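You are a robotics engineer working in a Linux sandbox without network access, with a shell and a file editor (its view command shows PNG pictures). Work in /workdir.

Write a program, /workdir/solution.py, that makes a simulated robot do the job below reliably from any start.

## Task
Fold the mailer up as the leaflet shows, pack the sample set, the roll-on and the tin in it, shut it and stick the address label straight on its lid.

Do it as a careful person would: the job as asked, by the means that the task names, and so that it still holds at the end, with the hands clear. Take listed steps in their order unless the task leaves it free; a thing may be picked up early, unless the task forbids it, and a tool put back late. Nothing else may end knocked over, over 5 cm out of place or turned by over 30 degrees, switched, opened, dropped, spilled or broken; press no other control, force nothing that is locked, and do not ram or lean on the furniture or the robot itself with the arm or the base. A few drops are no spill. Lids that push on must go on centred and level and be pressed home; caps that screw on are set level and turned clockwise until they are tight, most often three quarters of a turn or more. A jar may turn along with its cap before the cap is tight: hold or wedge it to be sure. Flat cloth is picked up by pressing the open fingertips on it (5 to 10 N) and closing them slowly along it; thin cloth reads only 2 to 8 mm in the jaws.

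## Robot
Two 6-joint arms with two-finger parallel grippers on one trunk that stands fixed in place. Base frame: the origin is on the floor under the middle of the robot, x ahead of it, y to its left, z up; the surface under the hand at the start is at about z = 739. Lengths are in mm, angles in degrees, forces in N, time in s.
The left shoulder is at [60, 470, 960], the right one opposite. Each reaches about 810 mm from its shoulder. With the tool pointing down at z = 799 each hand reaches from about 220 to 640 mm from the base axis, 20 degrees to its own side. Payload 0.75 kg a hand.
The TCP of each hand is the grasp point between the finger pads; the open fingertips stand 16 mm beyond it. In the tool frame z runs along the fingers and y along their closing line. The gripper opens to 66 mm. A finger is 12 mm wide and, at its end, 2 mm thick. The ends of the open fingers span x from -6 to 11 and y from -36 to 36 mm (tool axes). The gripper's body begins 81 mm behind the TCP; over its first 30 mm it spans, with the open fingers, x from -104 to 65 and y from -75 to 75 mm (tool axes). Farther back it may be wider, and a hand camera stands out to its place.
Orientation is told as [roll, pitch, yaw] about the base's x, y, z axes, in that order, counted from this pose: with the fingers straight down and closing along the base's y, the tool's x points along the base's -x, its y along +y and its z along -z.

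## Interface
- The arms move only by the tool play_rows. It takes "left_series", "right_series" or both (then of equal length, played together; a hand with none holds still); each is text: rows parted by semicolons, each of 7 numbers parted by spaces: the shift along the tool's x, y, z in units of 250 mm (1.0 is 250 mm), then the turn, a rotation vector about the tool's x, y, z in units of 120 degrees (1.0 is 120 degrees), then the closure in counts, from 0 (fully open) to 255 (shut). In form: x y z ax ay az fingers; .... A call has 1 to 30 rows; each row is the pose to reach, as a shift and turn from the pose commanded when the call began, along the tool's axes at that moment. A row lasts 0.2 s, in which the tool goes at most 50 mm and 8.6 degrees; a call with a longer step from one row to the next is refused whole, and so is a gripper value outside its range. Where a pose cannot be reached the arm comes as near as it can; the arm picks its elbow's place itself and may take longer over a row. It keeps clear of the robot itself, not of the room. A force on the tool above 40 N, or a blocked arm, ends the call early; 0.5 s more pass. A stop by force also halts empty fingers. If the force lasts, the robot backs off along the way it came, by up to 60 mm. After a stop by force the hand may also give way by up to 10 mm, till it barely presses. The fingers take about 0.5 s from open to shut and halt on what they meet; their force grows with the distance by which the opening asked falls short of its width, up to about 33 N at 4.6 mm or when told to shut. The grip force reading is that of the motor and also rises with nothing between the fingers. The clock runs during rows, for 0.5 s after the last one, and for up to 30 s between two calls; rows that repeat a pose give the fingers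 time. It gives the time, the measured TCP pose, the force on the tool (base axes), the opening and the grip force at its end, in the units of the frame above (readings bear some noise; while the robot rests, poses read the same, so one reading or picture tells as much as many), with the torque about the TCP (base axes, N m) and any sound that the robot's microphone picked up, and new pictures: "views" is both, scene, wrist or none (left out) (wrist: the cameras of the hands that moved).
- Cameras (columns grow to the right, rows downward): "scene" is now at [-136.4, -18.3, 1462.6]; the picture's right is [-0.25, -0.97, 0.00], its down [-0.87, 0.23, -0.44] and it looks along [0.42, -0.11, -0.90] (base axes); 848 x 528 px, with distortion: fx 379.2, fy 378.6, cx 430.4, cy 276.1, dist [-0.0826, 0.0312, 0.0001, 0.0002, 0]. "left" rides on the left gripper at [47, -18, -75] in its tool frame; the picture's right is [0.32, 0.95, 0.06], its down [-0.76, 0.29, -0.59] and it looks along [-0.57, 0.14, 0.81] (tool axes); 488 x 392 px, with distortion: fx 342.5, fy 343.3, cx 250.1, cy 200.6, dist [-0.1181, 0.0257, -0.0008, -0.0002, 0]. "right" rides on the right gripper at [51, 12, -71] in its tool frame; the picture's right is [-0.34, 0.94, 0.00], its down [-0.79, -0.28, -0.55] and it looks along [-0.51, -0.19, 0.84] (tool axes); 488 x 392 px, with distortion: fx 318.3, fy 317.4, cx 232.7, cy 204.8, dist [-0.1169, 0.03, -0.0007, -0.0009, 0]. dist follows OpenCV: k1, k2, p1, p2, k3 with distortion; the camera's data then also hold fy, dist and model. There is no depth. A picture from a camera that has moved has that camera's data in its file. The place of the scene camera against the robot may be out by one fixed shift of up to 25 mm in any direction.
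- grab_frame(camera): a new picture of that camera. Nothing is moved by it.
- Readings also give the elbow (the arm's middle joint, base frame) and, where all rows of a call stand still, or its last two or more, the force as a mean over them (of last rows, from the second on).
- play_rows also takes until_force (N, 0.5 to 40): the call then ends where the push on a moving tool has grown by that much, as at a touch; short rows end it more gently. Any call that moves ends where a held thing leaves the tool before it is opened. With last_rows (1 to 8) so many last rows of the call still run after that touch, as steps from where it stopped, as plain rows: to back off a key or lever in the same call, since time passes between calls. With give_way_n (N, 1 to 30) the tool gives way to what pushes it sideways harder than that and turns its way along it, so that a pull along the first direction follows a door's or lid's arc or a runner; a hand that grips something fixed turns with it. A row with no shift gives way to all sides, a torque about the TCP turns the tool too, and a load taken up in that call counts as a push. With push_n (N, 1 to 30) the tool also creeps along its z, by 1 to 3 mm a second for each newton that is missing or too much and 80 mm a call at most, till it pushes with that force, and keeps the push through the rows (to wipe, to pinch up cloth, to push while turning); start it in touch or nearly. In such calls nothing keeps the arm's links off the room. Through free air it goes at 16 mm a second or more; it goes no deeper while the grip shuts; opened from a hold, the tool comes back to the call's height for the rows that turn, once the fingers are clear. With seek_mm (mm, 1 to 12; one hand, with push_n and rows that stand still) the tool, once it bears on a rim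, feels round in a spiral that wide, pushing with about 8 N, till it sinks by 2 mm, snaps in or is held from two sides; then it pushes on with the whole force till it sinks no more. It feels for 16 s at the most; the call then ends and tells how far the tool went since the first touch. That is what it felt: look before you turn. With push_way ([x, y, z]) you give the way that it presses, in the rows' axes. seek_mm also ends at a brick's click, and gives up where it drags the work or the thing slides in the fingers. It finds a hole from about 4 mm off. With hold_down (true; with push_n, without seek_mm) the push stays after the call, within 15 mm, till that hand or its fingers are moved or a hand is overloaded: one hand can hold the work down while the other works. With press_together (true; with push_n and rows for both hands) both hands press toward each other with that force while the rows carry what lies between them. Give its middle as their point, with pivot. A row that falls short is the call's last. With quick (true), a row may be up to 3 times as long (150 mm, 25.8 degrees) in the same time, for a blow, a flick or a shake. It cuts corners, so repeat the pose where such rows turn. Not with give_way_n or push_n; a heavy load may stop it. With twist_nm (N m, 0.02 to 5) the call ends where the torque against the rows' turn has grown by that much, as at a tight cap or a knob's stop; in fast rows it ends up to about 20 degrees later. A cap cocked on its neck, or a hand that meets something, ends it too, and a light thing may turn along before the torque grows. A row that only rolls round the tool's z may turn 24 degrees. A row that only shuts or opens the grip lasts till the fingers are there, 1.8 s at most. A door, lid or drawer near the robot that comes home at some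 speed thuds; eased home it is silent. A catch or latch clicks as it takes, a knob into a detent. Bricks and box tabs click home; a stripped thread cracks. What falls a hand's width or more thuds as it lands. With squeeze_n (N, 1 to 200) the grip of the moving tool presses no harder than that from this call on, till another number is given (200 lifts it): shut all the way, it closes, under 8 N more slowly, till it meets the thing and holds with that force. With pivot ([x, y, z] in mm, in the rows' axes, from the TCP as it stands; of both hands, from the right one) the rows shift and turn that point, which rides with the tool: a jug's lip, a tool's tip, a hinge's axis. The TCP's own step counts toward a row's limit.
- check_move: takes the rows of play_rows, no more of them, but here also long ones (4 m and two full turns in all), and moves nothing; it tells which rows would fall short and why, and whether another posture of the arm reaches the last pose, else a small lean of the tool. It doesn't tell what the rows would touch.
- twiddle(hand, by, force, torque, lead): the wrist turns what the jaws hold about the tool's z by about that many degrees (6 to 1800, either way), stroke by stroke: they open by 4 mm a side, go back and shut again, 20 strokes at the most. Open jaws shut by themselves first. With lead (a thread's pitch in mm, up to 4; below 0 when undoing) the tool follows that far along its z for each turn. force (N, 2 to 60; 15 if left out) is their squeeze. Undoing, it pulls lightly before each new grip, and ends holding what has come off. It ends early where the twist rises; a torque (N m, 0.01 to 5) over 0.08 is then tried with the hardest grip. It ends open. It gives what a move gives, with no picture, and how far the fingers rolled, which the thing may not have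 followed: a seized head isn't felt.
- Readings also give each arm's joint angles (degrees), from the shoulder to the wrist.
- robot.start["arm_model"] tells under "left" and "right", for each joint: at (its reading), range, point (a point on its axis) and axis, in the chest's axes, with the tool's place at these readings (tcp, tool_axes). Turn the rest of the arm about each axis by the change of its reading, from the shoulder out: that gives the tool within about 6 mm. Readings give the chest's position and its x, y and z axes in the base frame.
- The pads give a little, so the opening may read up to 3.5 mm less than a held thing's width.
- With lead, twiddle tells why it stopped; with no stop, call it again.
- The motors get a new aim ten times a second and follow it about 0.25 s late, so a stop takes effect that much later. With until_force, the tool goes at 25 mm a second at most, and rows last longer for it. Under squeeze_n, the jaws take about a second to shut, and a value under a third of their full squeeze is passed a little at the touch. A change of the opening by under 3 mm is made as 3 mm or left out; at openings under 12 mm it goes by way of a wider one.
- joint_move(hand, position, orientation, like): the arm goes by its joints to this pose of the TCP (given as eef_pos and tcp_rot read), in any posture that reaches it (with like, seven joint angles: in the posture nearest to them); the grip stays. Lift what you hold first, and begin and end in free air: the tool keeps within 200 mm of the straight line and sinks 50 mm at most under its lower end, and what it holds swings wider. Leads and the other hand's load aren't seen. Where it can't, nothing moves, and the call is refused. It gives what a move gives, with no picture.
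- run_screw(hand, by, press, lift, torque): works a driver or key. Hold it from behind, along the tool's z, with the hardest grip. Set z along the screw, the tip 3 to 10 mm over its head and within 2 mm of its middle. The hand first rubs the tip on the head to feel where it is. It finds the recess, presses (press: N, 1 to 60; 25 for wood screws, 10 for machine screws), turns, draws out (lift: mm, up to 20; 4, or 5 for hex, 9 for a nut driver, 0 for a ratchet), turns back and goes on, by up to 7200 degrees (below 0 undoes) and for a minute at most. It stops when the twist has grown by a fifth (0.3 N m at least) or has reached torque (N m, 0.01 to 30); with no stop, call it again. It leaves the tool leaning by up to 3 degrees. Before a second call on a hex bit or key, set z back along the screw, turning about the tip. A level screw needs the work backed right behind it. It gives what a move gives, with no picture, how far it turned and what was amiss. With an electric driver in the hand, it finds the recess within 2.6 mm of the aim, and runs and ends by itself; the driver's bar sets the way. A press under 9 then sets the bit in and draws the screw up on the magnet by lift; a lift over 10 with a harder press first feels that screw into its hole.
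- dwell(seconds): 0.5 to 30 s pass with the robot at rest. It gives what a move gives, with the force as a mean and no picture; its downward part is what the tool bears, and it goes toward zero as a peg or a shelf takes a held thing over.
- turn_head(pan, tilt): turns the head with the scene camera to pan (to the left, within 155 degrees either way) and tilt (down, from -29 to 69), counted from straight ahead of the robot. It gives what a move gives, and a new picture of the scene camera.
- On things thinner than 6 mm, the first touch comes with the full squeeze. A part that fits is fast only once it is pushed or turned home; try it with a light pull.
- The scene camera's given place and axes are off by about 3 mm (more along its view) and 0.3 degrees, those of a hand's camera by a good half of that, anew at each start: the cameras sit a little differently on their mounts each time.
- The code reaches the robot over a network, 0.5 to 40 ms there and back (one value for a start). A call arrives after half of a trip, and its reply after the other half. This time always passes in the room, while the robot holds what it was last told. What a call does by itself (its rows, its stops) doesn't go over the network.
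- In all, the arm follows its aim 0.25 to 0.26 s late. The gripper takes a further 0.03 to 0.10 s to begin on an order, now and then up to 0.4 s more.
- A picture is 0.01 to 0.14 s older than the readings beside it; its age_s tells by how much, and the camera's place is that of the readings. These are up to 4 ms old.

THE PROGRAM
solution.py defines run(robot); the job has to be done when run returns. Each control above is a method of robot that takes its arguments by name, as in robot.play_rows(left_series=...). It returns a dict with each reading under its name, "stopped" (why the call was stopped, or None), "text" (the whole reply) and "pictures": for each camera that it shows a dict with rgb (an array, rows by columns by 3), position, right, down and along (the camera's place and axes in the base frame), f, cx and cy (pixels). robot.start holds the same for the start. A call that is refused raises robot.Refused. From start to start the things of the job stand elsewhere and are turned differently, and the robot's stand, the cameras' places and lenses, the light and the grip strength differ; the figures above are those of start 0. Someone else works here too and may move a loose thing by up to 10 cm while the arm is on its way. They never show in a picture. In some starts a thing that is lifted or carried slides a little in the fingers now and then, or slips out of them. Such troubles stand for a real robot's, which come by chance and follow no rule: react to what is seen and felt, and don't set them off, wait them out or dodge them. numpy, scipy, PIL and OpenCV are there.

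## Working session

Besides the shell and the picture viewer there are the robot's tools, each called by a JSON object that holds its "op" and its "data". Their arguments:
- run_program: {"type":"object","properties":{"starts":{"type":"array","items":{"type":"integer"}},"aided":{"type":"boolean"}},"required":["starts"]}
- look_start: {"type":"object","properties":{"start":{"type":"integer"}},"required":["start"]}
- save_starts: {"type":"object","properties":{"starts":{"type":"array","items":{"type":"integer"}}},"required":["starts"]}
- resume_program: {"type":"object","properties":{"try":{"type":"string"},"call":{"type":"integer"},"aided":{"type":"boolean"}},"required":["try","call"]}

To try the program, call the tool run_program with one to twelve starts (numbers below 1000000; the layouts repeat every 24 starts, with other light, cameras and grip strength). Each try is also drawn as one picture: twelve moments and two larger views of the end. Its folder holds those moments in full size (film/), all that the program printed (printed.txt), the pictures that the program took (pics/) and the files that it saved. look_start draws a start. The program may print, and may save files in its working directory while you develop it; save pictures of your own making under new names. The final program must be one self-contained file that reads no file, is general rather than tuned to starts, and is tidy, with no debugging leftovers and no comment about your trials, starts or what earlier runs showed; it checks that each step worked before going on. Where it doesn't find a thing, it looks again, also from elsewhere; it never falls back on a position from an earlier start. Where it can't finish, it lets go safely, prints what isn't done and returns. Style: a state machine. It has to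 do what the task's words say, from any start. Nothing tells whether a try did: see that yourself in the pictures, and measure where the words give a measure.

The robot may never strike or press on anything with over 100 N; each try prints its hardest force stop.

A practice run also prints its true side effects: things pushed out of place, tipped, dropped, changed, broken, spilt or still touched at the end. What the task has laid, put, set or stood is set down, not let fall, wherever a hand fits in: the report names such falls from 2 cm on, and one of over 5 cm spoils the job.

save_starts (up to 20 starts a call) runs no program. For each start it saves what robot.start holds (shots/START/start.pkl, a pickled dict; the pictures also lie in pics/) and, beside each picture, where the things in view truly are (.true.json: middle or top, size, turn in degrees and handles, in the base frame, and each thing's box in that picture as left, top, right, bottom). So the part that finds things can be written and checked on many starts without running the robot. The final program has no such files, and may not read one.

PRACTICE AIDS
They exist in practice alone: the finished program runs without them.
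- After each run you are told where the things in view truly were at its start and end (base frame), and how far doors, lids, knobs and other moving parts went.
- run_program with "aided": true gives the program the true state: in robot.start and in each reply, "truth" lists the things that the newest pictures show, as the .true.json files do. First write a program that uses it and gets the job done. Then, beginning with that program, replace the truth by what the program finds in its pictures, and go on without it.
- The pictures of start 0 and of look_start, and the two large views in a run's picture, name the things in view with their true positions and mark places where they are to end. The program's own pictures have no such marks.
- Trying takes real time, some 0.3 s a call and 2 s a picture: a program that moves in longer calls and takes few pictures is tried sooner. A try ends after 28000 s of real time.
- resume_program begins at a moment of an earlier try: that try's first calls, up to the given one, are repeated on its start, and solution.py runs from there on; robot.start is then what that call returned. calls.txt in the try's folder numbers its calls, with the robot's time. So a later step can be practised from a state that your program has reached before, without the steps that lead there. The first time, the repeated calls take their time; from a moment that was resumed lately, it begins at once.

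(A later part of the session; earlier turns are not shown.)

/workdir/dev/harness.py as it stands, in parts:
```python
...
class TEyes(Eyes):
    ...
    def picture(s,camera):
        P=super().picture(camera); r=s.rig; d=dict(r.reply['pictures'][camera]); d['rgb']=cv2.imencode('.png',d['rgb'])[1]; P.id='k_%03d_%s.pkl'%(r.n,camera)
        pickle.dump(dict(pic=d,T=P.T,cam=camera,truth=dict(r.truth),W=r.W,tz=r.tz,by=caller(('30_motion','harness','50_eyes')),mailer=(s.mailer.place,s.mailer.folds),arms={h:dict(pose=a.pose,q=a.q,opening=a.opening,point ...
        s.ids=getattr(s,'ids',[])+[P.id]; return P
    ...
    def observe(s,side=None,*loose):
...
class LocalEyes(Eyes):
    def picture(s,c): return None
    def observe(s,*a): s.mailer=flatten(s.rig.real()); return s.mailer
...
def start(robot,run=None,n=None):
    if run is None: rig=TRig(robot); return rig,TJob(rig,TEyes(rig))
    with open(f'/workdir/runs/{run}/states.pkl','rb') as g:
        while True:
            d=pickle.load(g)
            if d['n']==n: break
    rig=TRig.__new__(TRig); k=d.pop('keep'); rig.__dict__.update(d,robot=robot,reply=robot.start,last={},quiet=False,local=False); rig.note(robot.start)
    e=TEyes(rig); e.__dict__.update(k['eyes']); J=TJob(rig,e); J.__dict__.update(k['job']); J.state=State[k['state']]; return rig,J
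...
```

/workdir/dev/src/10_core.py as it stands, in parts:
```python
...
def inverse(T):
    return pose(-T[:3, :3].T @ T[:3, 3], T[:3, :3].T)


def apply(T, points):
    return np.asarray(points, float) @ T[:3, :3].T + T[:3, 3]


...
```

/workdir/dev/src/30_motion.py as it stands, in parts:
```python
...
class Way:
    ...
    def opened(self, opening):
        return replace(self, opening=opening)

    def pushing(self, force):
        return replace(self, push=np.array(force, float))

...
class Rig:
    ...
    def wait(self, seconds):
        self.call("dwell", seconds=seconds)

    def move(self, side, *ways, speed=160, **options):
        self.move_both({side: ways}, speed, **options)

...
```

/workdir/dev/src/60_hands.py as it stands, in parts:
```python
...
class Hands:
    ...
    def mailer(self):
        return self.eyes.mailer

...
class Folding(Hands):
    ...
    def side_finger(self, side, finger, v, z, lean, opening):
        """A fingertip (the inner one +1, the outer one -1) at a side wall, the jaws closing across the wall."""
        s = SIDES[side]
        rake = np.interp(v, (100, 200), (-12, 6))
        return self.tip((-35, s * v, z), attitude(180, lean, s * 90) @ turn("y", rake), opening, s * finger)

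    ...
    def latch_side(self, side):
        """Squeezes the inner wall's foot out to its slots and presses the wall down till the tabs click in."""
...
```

```bash
cd /workdir/dev && cat harness.py exp.py l1.py ed.py show viz.py loader.py build.py
```

```text
# tracing and truth stand-ins (development only)
from S import *
import sys, pickle, time
def short(n): return ''.join(w[0] for w in n.split()) if ' ' in n else n
def showp(P): return '(%.0f %.0f y%.0f'%(*P[:2,3],round(heading(P[:3,0]))+0.)+(' t%.0f)'%np.degrees(np.arccos(P[2,2])) if P[2,2]<.9996 else ')')
def show(M): return showp(M.place)+' '+' '.join('%s:%.0f'%(short(n),a) for n,a in M.folds.items() if abs(a)>1.5)
def iv(v): return ','.join('%.0f'%x for x in np.round(v)+0.)
def caller(skip=('30_motion','harness')):
    f=sys._getframe(1)
    while f.f_back and (any(s in f.f_code.co_filename for s in skip) or f.f_code.co_name in('each','<lambda>','<listcomp>','<dictcomp>','approach','leave','prepare')): f=f.f_back
    return '%s:%d'%(f.f_code.co_name,f.f_lineno)
class TRig(Rig):
    def __init__(s,robot):
        s.n=0; s.truth={}; s.tz=None; s.last={}; s.quiet=False; s.local=type(robot).__name__=='Fake'; s.W=np.eye(4); super().__init__(robot); s.note(robot.start)
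    def note(s,r):
        for t in r.get('truth',[]): s.truth[t['name']]=dict(t,n=s.n)
        if s.tz is None and 'mailer' in s.truth: s.tz=s.truth['mailer']['centre'][2]-1.5
    def real(s):
        if s.local: return s.robot.mailer()
        m=s.truth['mailer']; M=Mailer(s.W@pose(vec(*m['centre'])-(0,0,s.tz+1.5),turn('z',m['yaw']+90)@turn('x',m['tilt'])))
        for n,t in s.truth.items():
            if 'now' in t and n[7:] in PANELS: M.folds[n[7:]]=t['now']
        return M
    keep=None; was={}
    def call(s,c,**a):
        if not s.local:
            with open('states.pkl','ab') as g: pickle.dump(dict(n=s.n,arms=s.arms,truth=s.truth,tz=s.tz,W=s.W,clicks=s.clicks,keep=s.keep() if s.keep else None),g)
        try: r=super().call(c,**a)
        except Refusal as e: print('\n   REFUSED',caller(),str(e)[:200],end=''); raise
        s.n+=1; s.note(r); s.t=r.get("time_s",getattr(s,"t",0))
        if s.quiet and not r.get('stopped') or c=='grab_frame' or c=='dwell' and a['seconds']<1 and not r.get('heard'): return r
        o='  %d %.0fs %s'%(s.n,r.get('time_s',0),caller()); M=s.real() if s.local or 'mailer' in s.truth else None
        if M is not None:
            now={'place':showp(M.place),**{short(n):'%s:%.0f'%(short(n),round(v)+0.) for n,v in M.folds.items()}}
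            for n in (*GOODS,'address label'):
                if n in s.truth: t=s.truth[n]; now[n]='%s(%s y%.0f t%.0f)'%(n[:4],iv(apply(s.W,t['centre'])-(0,0,s.tz)),t['yaw'],t['tilt'])
            o+=' '+' '.join(v for k,v in now.items() if s.last.get(k,k+':0')!=v); s.last=now
        if s.local: o+=' | '+' '.join('%s=%.0f'%kv for kv in s.robot.touch.items() if kv[1]>.05 and not abs(kv[1]-s.was.get(kv[0],0))<.35*kv[1]); s.was=dict(s.robot.touch); o=o+' '+r['text']; s.robot.touch={}
        else:
            ex={k:r[k] for k in r if not k.startswith(('left_','right_','chest','head','time','text','truth','pictures','stops','stopped')) and 'allow a turn' not in k}
            if ex: o+=' '+str(ex)
        if r.get('stopped'): o+=' (left tool)' if 'left the tool' in r['stopped'] else ' STOPPED '+r['stopped'][:90]
        if c=='joint_move': o+=' q '+iv(s.arms[a['hand']].q)
        print('\n'+o,end=''); return r
    split=0; after=None
    def move_both(s,paths,*a,**k):
        n=max(map(len,paths.values()))
        if s.split and n>s.split+1:
            for i in range(0,n,s.split):
                s.move_both({h:p[i:i+s.split] or p[-1:] for h,p in paths.items()},*a,**k)
                if s.after: s.after(list(paths)[0])
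            return
        try: super().move_both(paths,*a,**k)
        finally:
            if not s.quiet:
                for h in paths: arm=s.arms[h]; print(' [%s lag %s F %s o%.0f]'%(h[0].upper(),iv(arm.lag),iv(arm.force),arm.opening),end='')
def flatten(M): return M.moved(spot(*M.place[:2,3],heading(M.place[:3,0])))
class TEyes(Eyes):
    cheat=True
    def picture(s,camera):
        P=super().picture(camera); r=s.rig; d=dict(r.reply['pictures'][camera]); d['rgb']=cv2.imencode('.png',d['rgb'])[1]; P.id='k_%03d_%s.pkl'%(r.n,camera)
        pickle.dump(dict(pic=d,T=P.T,cam=camera,truth=dict(r.truth),W=r.W,tz=r.tz,by=caller(('30_motion','harness','50_eyes')),mailer=(s.mailer.place,s.mailer.folds),arms={h:dict(pose=a.pose,q=a.q,opening=a.opening,points=apply(a.footing,a.joints.forward(a.q+a.offsets)[1])) for h,a in r.arms.items()}),open(P.id,'wb'))
        s.ids=getattr(s,'ids',[])+[P.id]; return P
    def calibrate_arms(s):
        s.rig.quiet=True
        try: super().calibrate_arms()
        finally: s.rig.quiet=False
    def sight_blank(s,side):
        r=super().sight_blank(side); print('\n# sights',side,len(r),end=''); s.gauge=True; return r
    def observe(s,side=None,*loose):
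        r=s.rig; prior=s.mailer; s.ids=[]; n0=r.n
        if getattr(s,'gauge',0) and 'mailer' in r.truth: r.W=np.eye(4); r.W=pose((*(prior.place-r.real().place)[:2,3],0)); s.gauge=False; print('\n# gauge',iv(r.W[:2,3]),end='')
        t=time.process_time()
        try: M=super().observe(side,*loose)
        finally:
            T=r.real() if 'mailer' in r.truth else None; fresh=[n for n in PANELS if r.truth.get('mailer '+n,{}).get('n',-1)>n0]; by=caller(('30_motion','harness','50_eyes'))
            with open('obs.pkl','ab') as g: pickle.dump(dict(n=r.n,by=by,ids=s.ids,prior=(prior.place,prior.folds),loose=loose,true=T and (T.place,T.folds),fresh=fresh),g)
        o='\n# %d %s'%(r.n,by)
        if T:
            d=inverse(T.place)@M.place; o+=' '+showp(T.place)+' '+' '.join('%s:%.0f'%(short(n),T.folds[n]) for n in PANELS if n in loose or n in fresh and abs(T.folds[n]-prior.folds[n])>4)
            o+=' ERR '+iv([*d[:2,3],heading(d[:3,0])])+' '+' '.join('%s%+.0f'%(short(n),M.folds[n]-T.folds[n]) for n in fresh if abs(M.folds[n]-T.folds[n])>5)
            if s.cheat: s.mailer=flatten(T).folded({n:prior.folds[n] for n in PANELS if n not in fresh})
        else: o+=' '+showp(M.place)+' '+' '.join('%s:%.0f'%(short(n),M.folds[n]) for n in PANELS if n in loose or abs(M.folds[n]-prior.folds[n])>4)
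        print(o,end=''); return s.mailer
    def search(s,solid,picture,grid,*a):
        f=super().search(solid,picture,grid,*a); r=s.rig; n=next((n for n,g in GOODS.items() if (g.rim,g.foot,g.round)==(solid.rim,solid.foot,solid.round)),'address label'); o='\n# %s %s '%(picture.id[2:-4],n)
        if f: o+=showp(f.place)
        if f and n in r.truth: t=r.truth[n]; o+=' ERR '+iv([*(f.place[:2,3]-apply(r.W,t['centre'])[:2]),0 if f.round else wrap(heading(f.place[:3,0])-t['yaw']-90*(n not in GOODS),180)])
        print(o,end=''); return f
class LocalEyes(Eyes):
    def picture(s,c): return None
    def observe(s,*a): s.mailer=flatten(s.rig.real()); return s.mailer
    def seek(s,name,solid,*a):
        b=s.rig.robot.d.body(name); return replace(solid,place=spot(*b.xpos[:2]*1000,heading(b.xmat.reshape(3,3)[:,0])))
    def search(s,solid,*a): return s.seek(next(n for n,g in GOODS.items() if g.rim==solid.rim),solid)
class TJob(Job):
    until=None
    def step(s):
        if s.state.name==s.until: s.state=State.DONE; return
        s.rig.keep=lambda:dict(eyes={k:v for k,v in s.eyes.__dict__.items() if k!='rig'},state=s.state.name,job={k:v for k,v in s.__dict__.items() if k not in('rig','eyes','state','failures','until') and not isinstance(v,Hands)})
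        print('\n## %d %.0fs %s '%(s.rig.n,getattr(s.rig,"t",0),s.state.name),end=''); super().step()
    def recover(s): print('#! recover',end=''); super().recover()
def start(robot,run=None,n=None):
    if run is None: rig=TRig(robot); return rig,TJob(rig,TEyes(rig))
    with open(f'/workdir/runs/{run}/states.pkl','rb') as g:
        while True:
            d=pickle.load(g)
            if d['n']==n: break
    rig=TRig.__new__(TRig); k=d.pop('keep'); rig.__dict__.update(d,robot=robot,reply=robot.start,last={},quiet=False,local=False); rig.note(robot.start)
    e=TEyes(rig); e.__dict__.update(k['eyes']); J=TJob(rig,e); J.__dict__.update(k['job']); J.state=State[k['state']]; return rig,J
def local(k=0,items=None,**kw):
    import sim,viz
    st,tr,tz=viz.shot(k); L=spot(*tr['address label']['centre'][:2],tr['address label']['yaw']+90); FD=L@spot(43,0)
    its=[(n,(items or {}).get(n[:1],(*tr[n]['centre'][:2],tr[n]['yaw'])),tr[n]['size']) for n in GOODS]
    f=sim.Fake(**{'place':(*tr['mailer']['centre'][:2],tr['mailer']['yaw']+90),'feeder':(*FD[:2,3],heading(FD[:3,0])),'items':its,**kw}); rig=TRig(f)
    for a in rig.arms.values(): a.aim=Way(a.pose,66)
    e=LocalEyes(rig); e.observe(); e.label=replace(LABEL,place=L); e.table_edge,e.leaflet=pickle.load(open('lines.pkl','rb'))[k]
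    e.goods={n:e.seek(n,replace(g,size=vec(*tr[n]['size'][:2]))) for n,g in GOODS.items()}
    return f,rig,TJob(rig,e)
def qrange(f):
    for h in SIDES: q=np.array(f.qlog[h]); print('\n',h,q.min(0).round(),q.max(0).round(),'min|j5|',abs(q[:,4]).min().round(),end='')
def qs(arm,ways,seed=(0,50,0),every=1):
    import copy
    a=copy.copy(arm); a.joints=copy.copy(arm.joints); a.joints.range=arm.joints.range.copy(); a.joints.range[[3,5]]=(-999,999); q=vec(45,35,85,*seed); o=[]
    for i,w in enumerate(ways):
        q,m=a.angles_for(w.pose,q)
        if i%every==0 or i==len(ways)-1: o.append(iv(q)+('!%.0f'%m if m>1 else ''))
    print(arm.side,'  '.join(o))
rig,J=start(robot,'054_start7',302); H=J.folding; side='right'; arm=rig.arms[side]
clamp=lambda z,o:H.side_finger(side,-1,99.8,z,0,o)
Z=lambda:print(' tip',iv(apply(inverse(H.mailer.place)@arm.pose,(0,0,16))),end='')
rig.move(side,clamp(16,9).opened(17),clamp(52,9).opened(17),speed=40); Z()
rig.move(side,clamp(52,9).opened(0),squeeze_n=20); Z()
w=Way(arm.pose).pushing((0,0,-28)); rig.move(side,w,speed=40); Z()
for q in (14,11,9,7,5,3):
    rig.move(side,w,w,squeeze_n=q); Z(); print(' sq',q,rig.reply['right_gripper_force'],end='')
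# usage: l1.py "kwargs" "code" [sheet args]
from harness import *
def F(**k):
    return {n:k[short(n)] for n in PANELS if short(n) in k}
W=dict(fw=95,bw=95); E=dict(W,fw=90.5,bw=90.5,lfe=82,lbe=82,rfe=82,rbe=82); SD=dict(low=2,lwt=7,liw=14,row=2,rwt=7,riw=14)
L=dict(E,lfe=90,lbe=90,low=90,lwt=90,liw=90); B=dict(L,rfe=90,rbe=90,row=90,rwt=90,riw=90); PK=dict(s=(527,152,90),t=(527,70,0),r=(582,150,90))
kw=eval('dict(%s)'%sys.argv[1]); split=kw.pop('split',0); quiet=kw.pop('quiet',0)
f,rig,J=local(**kw); rig.split=split; rig.quiet=quiet; H=J.folding; C=J.carrying; O=H.eyes.observe
def setf(**k):
    for n,a in F(**k).items(): i=f.N.index(n); f.rest[i]=a; f.d.qpos[f.ja[i]]=np.radians(a)
    O()
def go(a,b): J.state=State[a]; J.until=b; J.run()
import S; S.TRIES=1
try: exec(sys.argv[2])
except Trouble as e: print('\nTROUBLE',e)
print('\nEND %.0fs'%f.d.time,show(f.mailer()),*[n[0]+iv(f.d.body(n).xpos*1000) for n in GOODS],end=''); qrange(f); print()
if quiet: print(' '.join('%s=%.0f'%kv for kv in f.touch.items()))
if len(sys.argv)>3: T=lambda a,b,n=8:np.linspace(a,b,n); eval('f.sheet(%s)'%sys.argv[3])
# helper: replace a def (function or method) in a source file by name, or append to the last class
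import re,textwrap
def put(path,src):
    path='/workdir/dev/src/'+path; s=open(path).read()
    for m in re.finditer(r'(?ms)^( *)def (\w+)\(.*?(?=^\1def |\Z)',src):
        ind,name,new=m.group(1),m.group(2),m.group(0).rstrip()+'\n'
        o=re.search(r'(?m)^%sdef %s\(.*\n(?:(?:%s .*)?\n)*'%(ind,name,ind),s)
        if o: old=o.group(0); s=s[:o.start()]+new+old[len(old.rstrip())+1:]+s[o.end():]
        else: s=s.rstrip()+('\n\n' if ind else '\n\n\n')+new
    open(path,'w').write(s)
def drop(path,*names):
    path='/workdir/dev/src/'+path; s=open(path).read()
    for n in names:
        s,k=re.subn(r'(?m)^( *)def %s\(.*\n(?:(?:\1 .*)?\n)*'%n,'',s); assert k==1,n
    open(path,'w').write(s)
def sub(path,*pairs):
    path='/workdir/dev/src/'+path; s=open(path).read()
    for a,b in zip(pairs[::2],pairs[1::2]): assert a in s,a; s=s.replace(a,b)
    open(path,'w').write(s)
#!/bin/bash
awk -v a=$2 -v b=$3 '{n=($1=="#"||$1=="##")?$2:$1; if(n+0>0)m=n+0; if(m>=a&&m<=b)print}' /workdir/runs/$1/out.txt | cut -c1-${4:-190}
from S import *
import pickle,json,glob
COL={1:(0,255,0),2:(0,255,255),3:(255,128,0),4:(255,0,255),5:(0,0,255),6:(0,0,255),7:(0,255,255),8:(0,255,0)}
def pic(d):
    P=Picture(d); P.rgb=np.array(d['rgb']); return P
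def draw(P,shapes,box=None,sc=3,txt=''):
    if box is None: box=(0,0,*P.rgb.shape[1::-1])
    x0,y0,x1,y1=box; im=cv2.resize(np.pad(P.rgb,((200,200),(200,200),(0,0)))[y0+200:y1+200,x0+200:x1+200,::-1],None,fx=sc,fy=sc,interpolation=cv2.INTER_CUBIC)
    for s in shapes:
        g=Sighting(s,P)
        for p,c in zip(g.px,g.cues): cv2.circle(im,tuple((((p-(x0,y0)+.5)*sc-.5)*8).round().astype(int).tolist()),8,COL[c],-1,cv2.LINE_AA,3)
    cv2.putText(im,txt,(3,14),0,.5,(0,255,255)); return im
def around(P,pt,w,h):
    c=P.project(np.array(pt,float)).round().astype(int); return (c[0]-w//2,c[1]-h//2,c[0]+w//2,c[1]+h//2)
def sheet(ims,cols):
    h,w=np.max([i.shape[:2] for i in ims],0); ims=[np.pad(i,((0,h-i.shape[0]),(0,w-i.shape[1]),(0,0))) for i in ims]
    while len(ims)%cols: ims.append(ims[0]*0)
    cv2.imwrite('/workdir/pics/m.png',np.vstack([np.hstack(ims[i:i+cols]) for i in range(0,len(ims),cols)]))
def true_mailer(truth,tz):
    m=truth['mailer']; return Mailer(spot(*m['centre'][:2],m['yaw']+90)).folded({n[7:]:t['now'] for n,t in truth.items() if 'now' in t and n[7:] in PANELS})
def kload(run,n,cam='scene'):
    d=pickle.load(open(glob.glob('/workdir/runs/%03d_*/k_%03d_%s.pkl'%(run,n,cam))[0],'rb')); return pic(d['pic']),d
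def shot(k):
    st=pickle.load(open(f'/workdir/shots/{k}/start.pkl','rb')); tr={t['name']:t for t in json.load(open(f'/workdir/shots/{k}/pics/000_scene.true.json'))['things']}
    return st,tr,tr['mailer']['centre'][2]-1.5
SHOTS=list(range(12))+list(range(24,36))
def K(run,name):
    d=pickle.load(open(glob.glob('/workdir/runs/%s*/k_%s*'%(run,name.replace('k_','').replace('.pkl','')))[0],'rb')); p=dict(d['pic']); p['rgb']=cv2.imdecode(p['rgb'],1); P=pic(p); P.T=d['T']; P.d=d; return P
import sys, traceback, shutil
sys.path.insert(0,'/workdir/dev')
def run(robot):
    env={'robot':robot}
    out=open('out.txt','w',buffering=1); old=sys.stdout; sys.stdout=out
    src=open('/workdir/dev/exp.py').read(); open('exp.py','w').write(src)
    import build; open('built.py','w').write(build.text())
    try: exec(compile('from harness import *\n'+src,'exp','exec'),env)
    except Exception: traceback.print_exc(file=out)
    try: env["rig"].call("grab_frame",camera="scene")
    except Exception: pass
    sys.stdout=old; out.close()
import glob,sys
def text(): return '\n\n'.join(open(f).read().rstrip('\n')+'\n' for f in sorted(glob.glob('/workdir/dev/src/[0-9]*.py')))
def load(env,d='/workdir/dev/src'):
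    for f in sorted(glob.glob(d+'/[0-9]*.py')): exec(compile(open(f).read(),f,'exec'),env)
if __name__=='__main__': open('/workdir/solution.py','w').write(text())
```

View /workdir/start0/pics/000_scene.png

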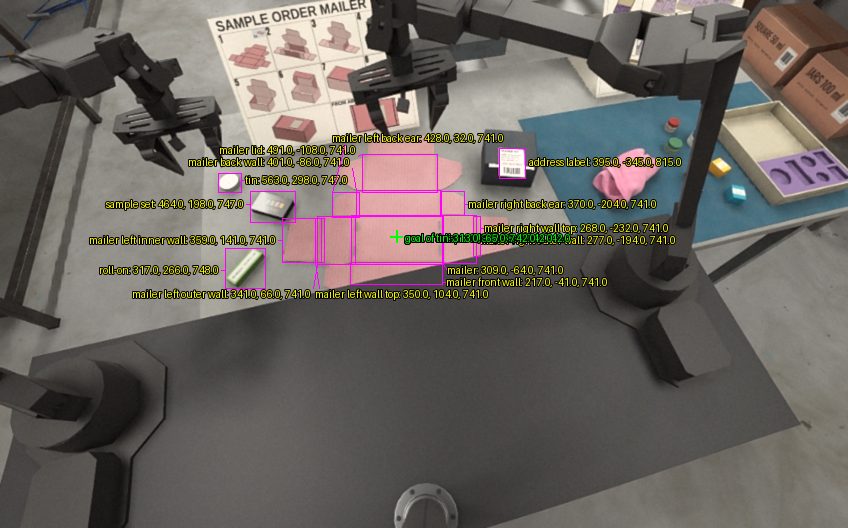

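```bash
cd /workdir/dev && ./show 054_start7 285 325 220; ls /workdir/runs/054_start7 | grep -v '^k_'; diff loader.py ../solution.py && echo loader-in-place; nproc; free -g
```

```text
  285 466s twist:313 fw:84 [R lag 1,1,1 F 3,4,0 o28]
## 285 466s ROLL_RIGHT_SIDE 
  286 470s raise_side:337  q 30,-5,119,-157,-53,15
  287 471s raise_side:337 (405 43 y1) [R lag -1,1,1 F -4,-2,1 o66]
# 290 raise_side:337 (405 43 y1)  ERR -1,-2,1 
  291 474s raise_side:338  [R lag -2,0,-1 F 1,0,3 o66]
  292 477s raise_side:339 row:56 rwt:16 riw:67 rbe:86 [R lag 3,-3,0 F -5,-7,3 o66]
  293 479s raise_side:340 riw:31 [R lag 0,-1,3 F 0,0,-4 o66]
# 296 raise_side:341 (405 43 y1) row:56 riw:31 ERR -2,-1,0 
  297 484s roll_side:353 row:23 rwt:4 [R lag 0,-2,-2 F -4,-2,3 o0]
  298 490s roll_side:354 (405 44 y1) lbe:7 row:90 rwt:37 riw:129 rfe:90 rbe:90
  299 492s roll_side:354 rwt:52 riw:125 [R lag 4,0,-4 F -2,-3,4 o8]
# 300 roll_side:356 (405 44 y1) rwt:52 riw:125 ERR -1,-1,0 rwt+37 riw-35
  301 495s latch_side:365 rwt:38 riw:118 [R lag 2,-2,1 F -4,-7,4 o36]
  302 497s latch_side:366 (404 44 y0) lbe:8 rwt:57 riw:122 [R lag 0,-1,-3 F 8,11,-1 o8]
  303 498s latch_side:367 (404 42 y0 t3) low:3 rwt:55 [R lag 0,-2,-6 F 1,0,-8 o12]
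  304 500s latch_side:369 rwt:58 riw:121 [R lag 0,-2,-5 F 8,11,-2 o9]
  305 500s latch_side:371 (402 40 y0) low:0 lbe:7 rwt:60 riw:120 [R lag -3,-2,-11 F 0,1,13 o8]
  306 501s latch_side:371 riw:119 [R lag 0,0,-5 F 3,3,24 o9]
  307 503s latch_side:375 rwt:56 riw:120 [R lag 0,2,1 F 3,3,-5 o13]
  308 504s latch_side:369 (402 41 y0 t3) bw:91 low:2 lbe:8 rwt:59 riw:121 [R lag -2,-3,-7 F 5,8,-8 o8]
  309 505s latch_side:371 (403 40 y0) low:0 lbe:6 rwt:60 riw:120 [R lag 0,-2,-10 F 2,2,13 o8]
  310 506s latch_side:371 riw:119 [R lag 1,0,-1 F 4,5,31 o8]
  311 508s latch_side:375 (403 40 y1) bw:90 rwt:56 riw:120 [R lag 1,1,2 F 2,3,-3 o14]
  312 509s latch_side:369 (405 41 y1 t2) low:1 lbe:7 rwt:58 riw:121 [R lag 0,-3,-6 F 5,7,-7 o8]
  313 510s latch_side:371 (405 41 y1) rwt:59 riw:120 [R lag 0,-1,-7 F 1,2,17 o8]
  314 511s latch_side:371 rwt:60 [R lag 0,0,-2 F 5,6,29 o8]
  315 512s latch_side:375 rwt:56 [R lag -1,1,2 F -1,1,-4 o13]
  316 513s release:86 rwt:50 riw:116 [R lag 1,1,3 F 5,8,-2 o30]
  317 516s release:88 (405 40 y1) low:0 lbe:6 [R lag 0,0,1 F 5,3,0 o29]
# 318 roll_side:137 (405 40 y1)  ERR 0,0,0 ROLL_RIGHT_SIDE: the tabs have not clicked in
#! recover
  319 517s release:86  [R lag 0,-1,0 F 3,2,-1 o45]
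  320 518s release:88  [R lag 0,0,0 F 6,4,0 o45]
## 320 518s ROLL_RIGHT_SIDE 
  321 520s raise_side:337  q 30,-6,119,-158,-54,16
  322 521s raise_side:337 rwt:33 riw:72 [R lag -1,1,0 F -4,-2,1 o66]
# 325 raise_side:337 (405 40 y1) rwt:33 riw:72 ERR -1,-1,0 rwt+19 riw+52
built.py
calls.txt
exp.py
film
film.png
obs.pkl
out.txt
pics
printed.txt
solution.py
states.pkl
loader-in-place
2
               total        used        free      shared  buff/cache   available
Mem:               3           0           3           0           0           3
Swap:              0           0           0
```

{"op": "resume_program", "data": {"try": "054_start7", "call": 302, "aided": true}}

```text
start 7: the program ran to its end; ended at 507 s after 10 calls; force stops 0; side effects: wj mailer back is still touched; wj mailer left back ear is still touched; wj mailer right side is still touched; wj mailer right inner is still touched; picture: runs/056_start7/film.png
truly, at the start (base frame, mm): mailer middle [302.0, -187.0, 735.0], turned -69.0 degrees; sample set middle [472.0, 148.0, 741.0], turned 94.0 degrees; mailer inside top [306.0, -185.0, 736.0], turned -69.0 degrees; roll-on middle [600.0, 120.0, 741.0], turned 126.0 degrees; tin middle [365.0, 51.0, 741.0], turned -89.0 degrees; address label middle [470.0, -496.0, 808.0], turned -65.0 degrees; mailer right outer wall middle [349.0, -312.0, 735.0], turned to -0.0 degrees (shut 90.0, open 0.0); mailer left inner wall middle [228.0, 11.0, 735.0], turned to 0.0 degrees (shut 90.0, open 0.0); mailer right back ear middle [432.0, -267.0, 735.0], turned to 0.0 degrees (shut 90.0, open 0.0); mailer left wall top middle [241.0, -25.0, 735.0], turned to 0.0 degrees (shut 90.0, open 0.0); mailer back wall middle [391.0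, -153.0, 735.0], turned to -0.0 degrees (shut 90.0, open 0.0); mailer right wall top middle [363.0, -348.0, 735.0], turned to 0.0 degrees (shut 90.0, open 0.0); mailer left back ear middle [346.0, -40.0, 735.0], turned to 0.0 degrees (shut 90.0, open 0.0); mailer right front ear middle [258.0, -333.0, 735.0], turned to -0.0 degrees (shut 90.0, open 0.0); mailer left outer wall middle [255.0, -61.0, 735.0], turned to -0.0 degrees (shut 90.0, open 0.0); mailer front wall middle [214.0, -220.0, 735.0], turned to 0.0 degrees (shut 90.0, open 0.0)
truly, at the end (base frame, mm): mailer middle [407.0, 43.0, 735.0], turned -89.0 degrees; sample set middle [552.0, 85.0, 741.0], turned 125.0 degrees; mailer inside top [411.0, 43.0, 736.0], turned -89.0 degrees; roll-on middle [600.0, 120.0, 741.0], turned 126.0 degrees; tin middle [534.0, 180.0, 741.0], turned -64.0 degrees; address label middle [470.0, -496.0, 808.0], turned -65.0 degrees; mailer right wall top middle [409.0, -52.0, 807.0], turned to 60.6 degrees (shut 90.0, open 0.0); mailer left back ear middle [461.0, 165.0, 769.0], turned to 7.0 degrees (shut 90.0, open 0.0); mailer right inner wall middle [409.0, -49.0, 774.0], turned to 119.0 degrees (shut 90.0, open 0.0); mailer right outer wall middle [410.0, -55.0, 770.0], turned to 90.3 degrees (shut 90.0, open 0.0); mailer left lid wing middle [465.0, 158.0, 863.0], turned to 0.0 degrees (shut 90.0, open 0.0); mailer left outer wall middle [405.0, 177.0, 735.0], turned to 0.1 degrees (shut 90.0, open 0.0); mailer back wall middle [467.0, 44.0, 770.0], turned to 89.5 degrees (shut 90.0, open 0.0); mailer front wall middle [344.0, 42.0, 770.0], turned to 83.4 degrees (shut 90.0, open 0.0); mailer lid middle [467.0, 44.0, 863.0], turned to 0.2 degrees (shut 90.0, open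 0.0); mailer left wall top middle [404.0, 216.0, 735.0], turned to 0.8 degrees (shut 90.0, open 0.0)
truly, parts that move: mailer right outer wall turns from 90 (shut) to 0 (open) degrees: -0 at the start, -0.1 to 90.5 on the way, 90.3 at the end; mailer left inner wall turns from 90 (shut) to 0 (open) degrees: 0 at the start, 0 to 46.5 on the way, 18.1 at the end; mailer right back ear turns from 90 (shut) to 0 (open) degrees: 0 at the start, 0 to 146.9 on the way, 90 at the end; mailer left wall top turns from 90 (shut) to 0 (open) degrees: 0 at the start, 0 to 12 on the way, 0.8 at the end; mailer back wall turns from 90 (shut) to 0 (open) degrees: -0 at the start, -0 to 90.5 on the way, 89.5 at the end; mailer right wall top turns from 90 (shut) to 0 (open) degrees: 0 at the start, 0 to 60.6 on the way, 60.6 at the end; mailer left back ear turns from 90 (shut) to 0 (open) degrees: 0 at the start, 0 to 50.6 on the way, 7 at the end; mailer right front ear turns from 90 (shut) to 0 (open) degrees: -0 at the start, -27.4 to 142.2 on the way, 90 at the end
```

```bash
cd /workdir/dev && ./show 056_start7 285 325 220; ./show 054_start9 300 420 200 | grep -n -i 'latch_side\|roll_side' | head -24
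```

```text
  303 499s <module>:5 (408 43 y1) fw:83 bw:90 lid:1 lwt:1 liw:17 lfe:-11 lbe:7 row:89 rwt:42 riw:117 rfe:89 rbe:90 rlw:1 samp(552,85,8 y125 t0) roll(600,120,8 y126 t0) tin(534,180,8 y-64 t0) addr(470,-496,74 y-65 t0) [R 
  304 500s <module>:6 row:90 rwt:46 riw:126 rfe:90 [R lag 2,-1,2 F 4,5,0 o10] tip -33,-96,54
  305 501s <module>:7 (407 43 y1) rwt:57 riw:122 [R lag 1,-1,-3 F 4,2,28 o8] tip -32,-97,51
  306 502s <module>:9 rwt:60 riw:120 [R lag 0,-1,-4 F 0,1,24 o8] tip -33,-97,50 sq 14 19.1
  307 503s <module>:9 riw:119 [R lag 0,-1,-4 F 2,3,25 o8] tip -32,-97,50 sq 11 19.4
  308 504s <module>:9  [R lag 0,-1,-4 F 0,0,21 o8] tip -32,-97,50 sq 9 19.2
  309 505s <module>:9 rwt:61 [R lag 0,-1,-4 F 3,4,20 o8] tip -32,-97,50 sq 7 19.2
  310 506s <module>:9  [R lag 0,-1,-4 F 3,4,17 o8] tip -32,-97,50 sq 5 19.1
  311 507s <module>:9  [R lag 0,-1,-4 F -3,-3,15 o8] tip -33,-97,50 sq 3 19.1
69:  387 587s roll_side:353 row:35 rwt:6 [R lag 2,0,0 F -3,-1,3 o0]
70:  388 594s roll_side:354 (406 43 y2) row:90 rwt:93 riw:71 rfe:90 rbe:90
71:  389 596s roll_side:354 row:89 rwt:94 riw:69 rfe:89 [R lag 5,2,3 F -2,-4,9 o14]
72:# 390 roll_side:356 (406 43 y2) rwt:94 riw:69 ERR 1,-1,0 riw+21
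73:  391 598s latch_side:365 fw:85 row:90 rwt:93 riw:62 rfe:90 [R lag 2,-1,3 F -5,-9,4 o38]
74:  392 600s latch_side:366 lbe:8 rwt:70 riw:110 [R lag 1,0,-1 F 8,8,-1 o8]
75:  393 601s latch_side:367 rwt:69 riw:109 [R lag 2,0,1 F 2,1,-5 o13]
76:  394 603s latch_side:369 (406 44 y2) rwt:70 riw:110 [R lag 2,1,2 F 8,9,0 o9]
77:  395 604s latch_side:371 fw:86 rwt:81 riw:100 {'heard': 'click, click'} [R lag 0,0,-3 F -2,0,20 o9]
78:  396 604s latch_side:371 fw:87 riw:99 [R lag 0,0,-5 F 4,7,22 o9]
79:  397 613s latch_side:373 fw:88
82:# 400 roll_side:137 (406 43 y2)  ERR 1,0,-1 
```

```bash
cd /workdir/dev && cat > exp.py <<'E'
rig,J=start(robot,'054_start7',297); H=J.folding; side='right'; arm=rig.arms[side]; steep=69
Z=lambda:print(' tip',iv(apply(inverse(H.mailer.place)@arm.pose,(0,SIDES[side]*arm.opening/2,16))),end='')
def riding(lean, down, inward):
    depth = np.interp(lean, (0, steep), (20, 9))
    way = H.side_finger(side, 1, 90.5 - depth * sin(lean), 74 - depth * cos(lean), lean, (9.3 + depth * sin(lean)) / cos(lean)+8*(lean>60))
    return way.pushing(H.mailer.place[:3, :3] @ (0, -SIDES[side] * inward, -down))
up = [H.side_finger(side, 1, *key) for key in ((222, 34, 42, 0), (180, 36, 42, 0), (163, 62, 50, 15), (135, 83, 60, 35), (100, 92, 68, 55), (86, 86, steep, 58))]
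rig.move(side,*up,speed=70); Z(); J.eyes.observe(side)
for d,i in ((0,0),(8,4),(14,8),(20,10),(25,10),(28,10)):
    rig.move(side,riding(steep,d,i),speed=70); Z()
rig.wait(6); Z(); J.eyes.picture(side)
for l in (55,40,25,10,0):
    rig.move(side,riding(l,np.interp(l,(0,50),(8,24)),np.interp(l,(0,69),(0,8))),speed=70); Z()
rig.move(side,arm.aim.opened(0))
H.latch_side(side)
E
```

```text
(no output)
```

{"op": "resume_program", "data": {"try": "054_start7", "call": 297, "aided": true}}

```text
start 7: the program ran to its end; ended at 532 s after 29 calls; force stops 0; side effects: wj mailer back is still touched; wj mailer left back ear is still touched; picture: runs/057_start7/film.png
truly, at the start (base frame, mm): mailer middle [302.0, -187.0, 735.0], turned -69.0 degrees; sample set middle [472.0, 148.0, 741.0], turned 94.0 degrees; mailer inside top [306.0, -185.0, 736.0], turned -69.0 degrees; roll-on middle [600.0, 120.0, 741.0], turned 126.0 degrees; tin middle [365.0, 51.0, 741.0], turned -89.0 degrees; address label middle [470.0, -496.0, 808.0], turned -65.0 degrees; mailer right outer wall middle [349.0, -312.0, 735.0], turned to -0.0 degrees (shut 90.0, open 0.0); mailer left inner wall middle [228.0, 11.0, 735.0], turned to 0.0 degrees (shut 90.0, open 0.0); mailer right back ear middle [432.0, -267.0, 735.0], turned to 0.0 degrees (shut 90.0, open 0.0); mailer left wall top middle [241.0, -25.0, 735.0], turned to 0.0 degrees (shut 90.0, open 0.0); mailer back wall middle [391.0, -153.0, 735.0], turned to -0.0 degrees (shut 90.0, open 0.0); mailer right wall top middle [363.0, -348.0, 735.0], turned to 0.0 degrees (shut 90.0, open 0.0); mailer left back ear middle [346.0, -40.0, 735.0], turned to 0.0 degrees (shut 90.0, open 0.0); mailer right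 front ear middle [258.0, -333.0, 735.0], turned to -0.0 degrees (shut 90.0, open 0.0); mailer left outer wall middle [255.0, -61.0, 735.0], turned to -0.0 degrees (shut 90.0, open 0.0); mailer front wall middle [214.0, -220.0, 735.0], turned to 0.0 degrees (shut 90.0, open 0.0)
truly, at the end (base frame, mm): mailer middle [406.0, 43.0, 735.0], turned -89.0 degrees; sample set middle [552.0, 85.0, 741.0], turned 125.0 degrees; mailer inside top [410.0, 44.0, 736.0], turned -89.0 degrees; roll-on middle [600.0, 120.0, 741.0], turned 126.0 degrees; tin middle [534.0, 180.0, 741.0], turned -64.0 degrees; address label middle [470.0, -496.0, 808.0], turned -65.0 degrees; mailer left back ear middle [461.0, 165.0, 769.0], turned to 7.4 degrees (shut 90.0, open 0.0); mailer left lid wing middle [465.0, 158.0, 863.0], turned to 0.0 degrees (shut 90.0, open 0.0); mailer left outer wall middle [405.0, 177.0, 735.0], turned to 0.0 degrees (shut 90.0, open 0.0); mailer back wall middle [466.0, 44.0, 770.0], turned to 89.3 degrees (shut 90.0, open 0.0); mailer lid middle [467.0, 44.0, 863.0], turned to 0.3 degrees (shut 90.0, open 0.0); mailer left wall top middle [404.0, 216.0, 735.0], turned to 0.8 degrees (shut 90.0, open 0.0); mailer left front ear middle [339.0, 163.0, 769.0], turned to -11.8 degrees (shut 90.0, open 0.0); mailer left inner wall middle [404.0, 253.0, 746.0], turned to 18.1 degrees (shut 90.0, open 0.0); mailer front wall middle [346.0, 43.0, 770.0], turned to 87.9 degrees (shut 90.0, open 0.0); mailer tuck flap middle [467.0, 44.0, 952.0], turned to -0.0 degrees (shut 90.0, open 0.0)
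truly, parts that move: mailer right outer wall turns from 90 (shut) to 0 (open) degrees: -0 at the start, -0.1 to 90.3 on the way, 89.7 at the end; mailer left inner wall turns from 90 (shut) to 0 (open) degrees: 0 at the start, 0 to 46.5 on the way, 18.1 at the end; mailer right back ear turns from 90 (shut) to 0 (open) degrees: 0 at the start, 0 to 146.9 on the way, 90 at the end; mailer left wall top turns from 90 (shut) to 0 (open) degrees: 0 at the start, 0 to 12 on the way, 0.8 at the end; mailer back wall turns from 90 (shut) to 0 (open) degrees: -0 at the start, -0 to 90.5 on the way, 89.3 at the end; mailer right wall top turns from 90 (shut) to 0 (open) degrees: 0 at the start, 0 to 97.9 on the way, 81.4 at the end; mailer left back ear turns from 90 (shut) to 0 (open) degrees: 0 at the start, 0 to 50.6 on the way, 7.4 at the end; mailer right front ear turns from 90 (shut) to 0 (open) degrees: -0 at the start, -27.4 to 142.2 on the way, 89.5 at the end
```

```bash
cd /workdir/dev && ./show 057_start7 285 345 200
```

```text
  298 488s <module>:9 (406 42 y1) fw:84 bw:89 lwt:1 liw:17 lfe:-11 lbe:7 row:90 rwt:10 riw:52 rfe:90 rbe:90 samp(552,85,8 y125 t0) roll(600,120,8 y126 t0) tin(534,180,8 y-64 t0) addr(470,-496,74 y-65 
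# 301 <module>:9 (406 42 y1) row:90 rwt:10 riw:52 rfe:90 rbe:90 ERR -1,-1,0 row-90 rwt-9 riw-20 rfe-6 rbe-6
  302 492s <module>:11 fw:83 rwt:29 riw:80 [R lag 3,1,4 F -6,-6,10 o57] tip -32,-82,75
  303 492s <module>:11 rwt:37 riw:77 [R lag 3,1,2 F 3,-1,14 o58] tip -32,-81,74
  304 493s <module>:11 row:88 rwt:81 riw:52 rfe:89 [R lag 2,2,-4 F 4,-3,12 o59] tip -32,-80,67
  305 494s <module>:11 row:89 rwt:85 riw:51 rfe:90 [R lag 2,3,-5 F 6,-4,18 o60] tip -33,-79,66
  306 495s <module>:11 rwt:87 riw:49 rfe:91 [R lag 2,3,-6 F 5,-2,22 o61] tip -32,-78,66
  307 496s <module>:11 fw:84 rwt:88 riw:47 [R lag 2,2,-6 F 5,-2,24 o61] tip -32,-78,66
  308 502s <module>:12 fw:85 rwt:94 riw:44 tip -32,-78,65
  311 505s <module>:14 rwt:96 riw:49 rfe:90 [R lag 2,-1,-6 F 0,-4,11 o35] tip -33,-81,62
  312 506s <module>:14 fw:86 riw:58 [R lag 2,-2,-5 F 4,-1,7 o24] tip -33,-83,58
  313 508s <module>:14 (405 42 y1) rwt:98 riw:64 [R lag 0,-1,-7 F -2,-5,11 o18] tip -35,-85,53
  314 510s <module>:14 rfe:89 [R lag 0,0,-5 F -3,-5,8 o16] tip -35,-85,51
  315 511s <module>:14  [R lag 0,2,-3 F -4,-5,6 o16] tip -35,-85,51
  316 512s <module>:15  [R lag 0,2,-3 F -5,-7,4 o16]
  317 514s latch_side:365 (406 42 y1) row:90 rwt:92 riw:63 rfe:90 [R lag 1,-1,1 F -5,-9,4 o38]
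  318 515s latch_side:366 (406 43 y1) lbe:8 rwt:70 riw:110 [R lag 1,1,-2 F 6,10,-6 o8]
  319 517s latch_side:367 rwt:69 riw:109 [R lag 1,0,0 F 0,-1,-4 o13]
  320 518s latch_side:369 (406 44 y1) rwt:76 riw:104 [R lag 1,1,0 F 7,10,-1 o9]
  321 519s latch_side:371 rwt:81 riw:100 {'heard': 'click, click'} [R lag 0,0,-2 F 0,1,23 o9]
  322 520s latch_side:371 fw:87 riw:99 [R lag 0,0,-5 F 3,5,24 o9]
  323 528s latch_side:373 fw:88
  324 530s release:86 lbe:7 riw:98 [R lag 2,2,3 F 2,4,-3 o25]
  325 532s release:88 (406 43 y1) liw:18 lfe:-12 [R lag 1,0,1 F 5,5,0 o25]
```

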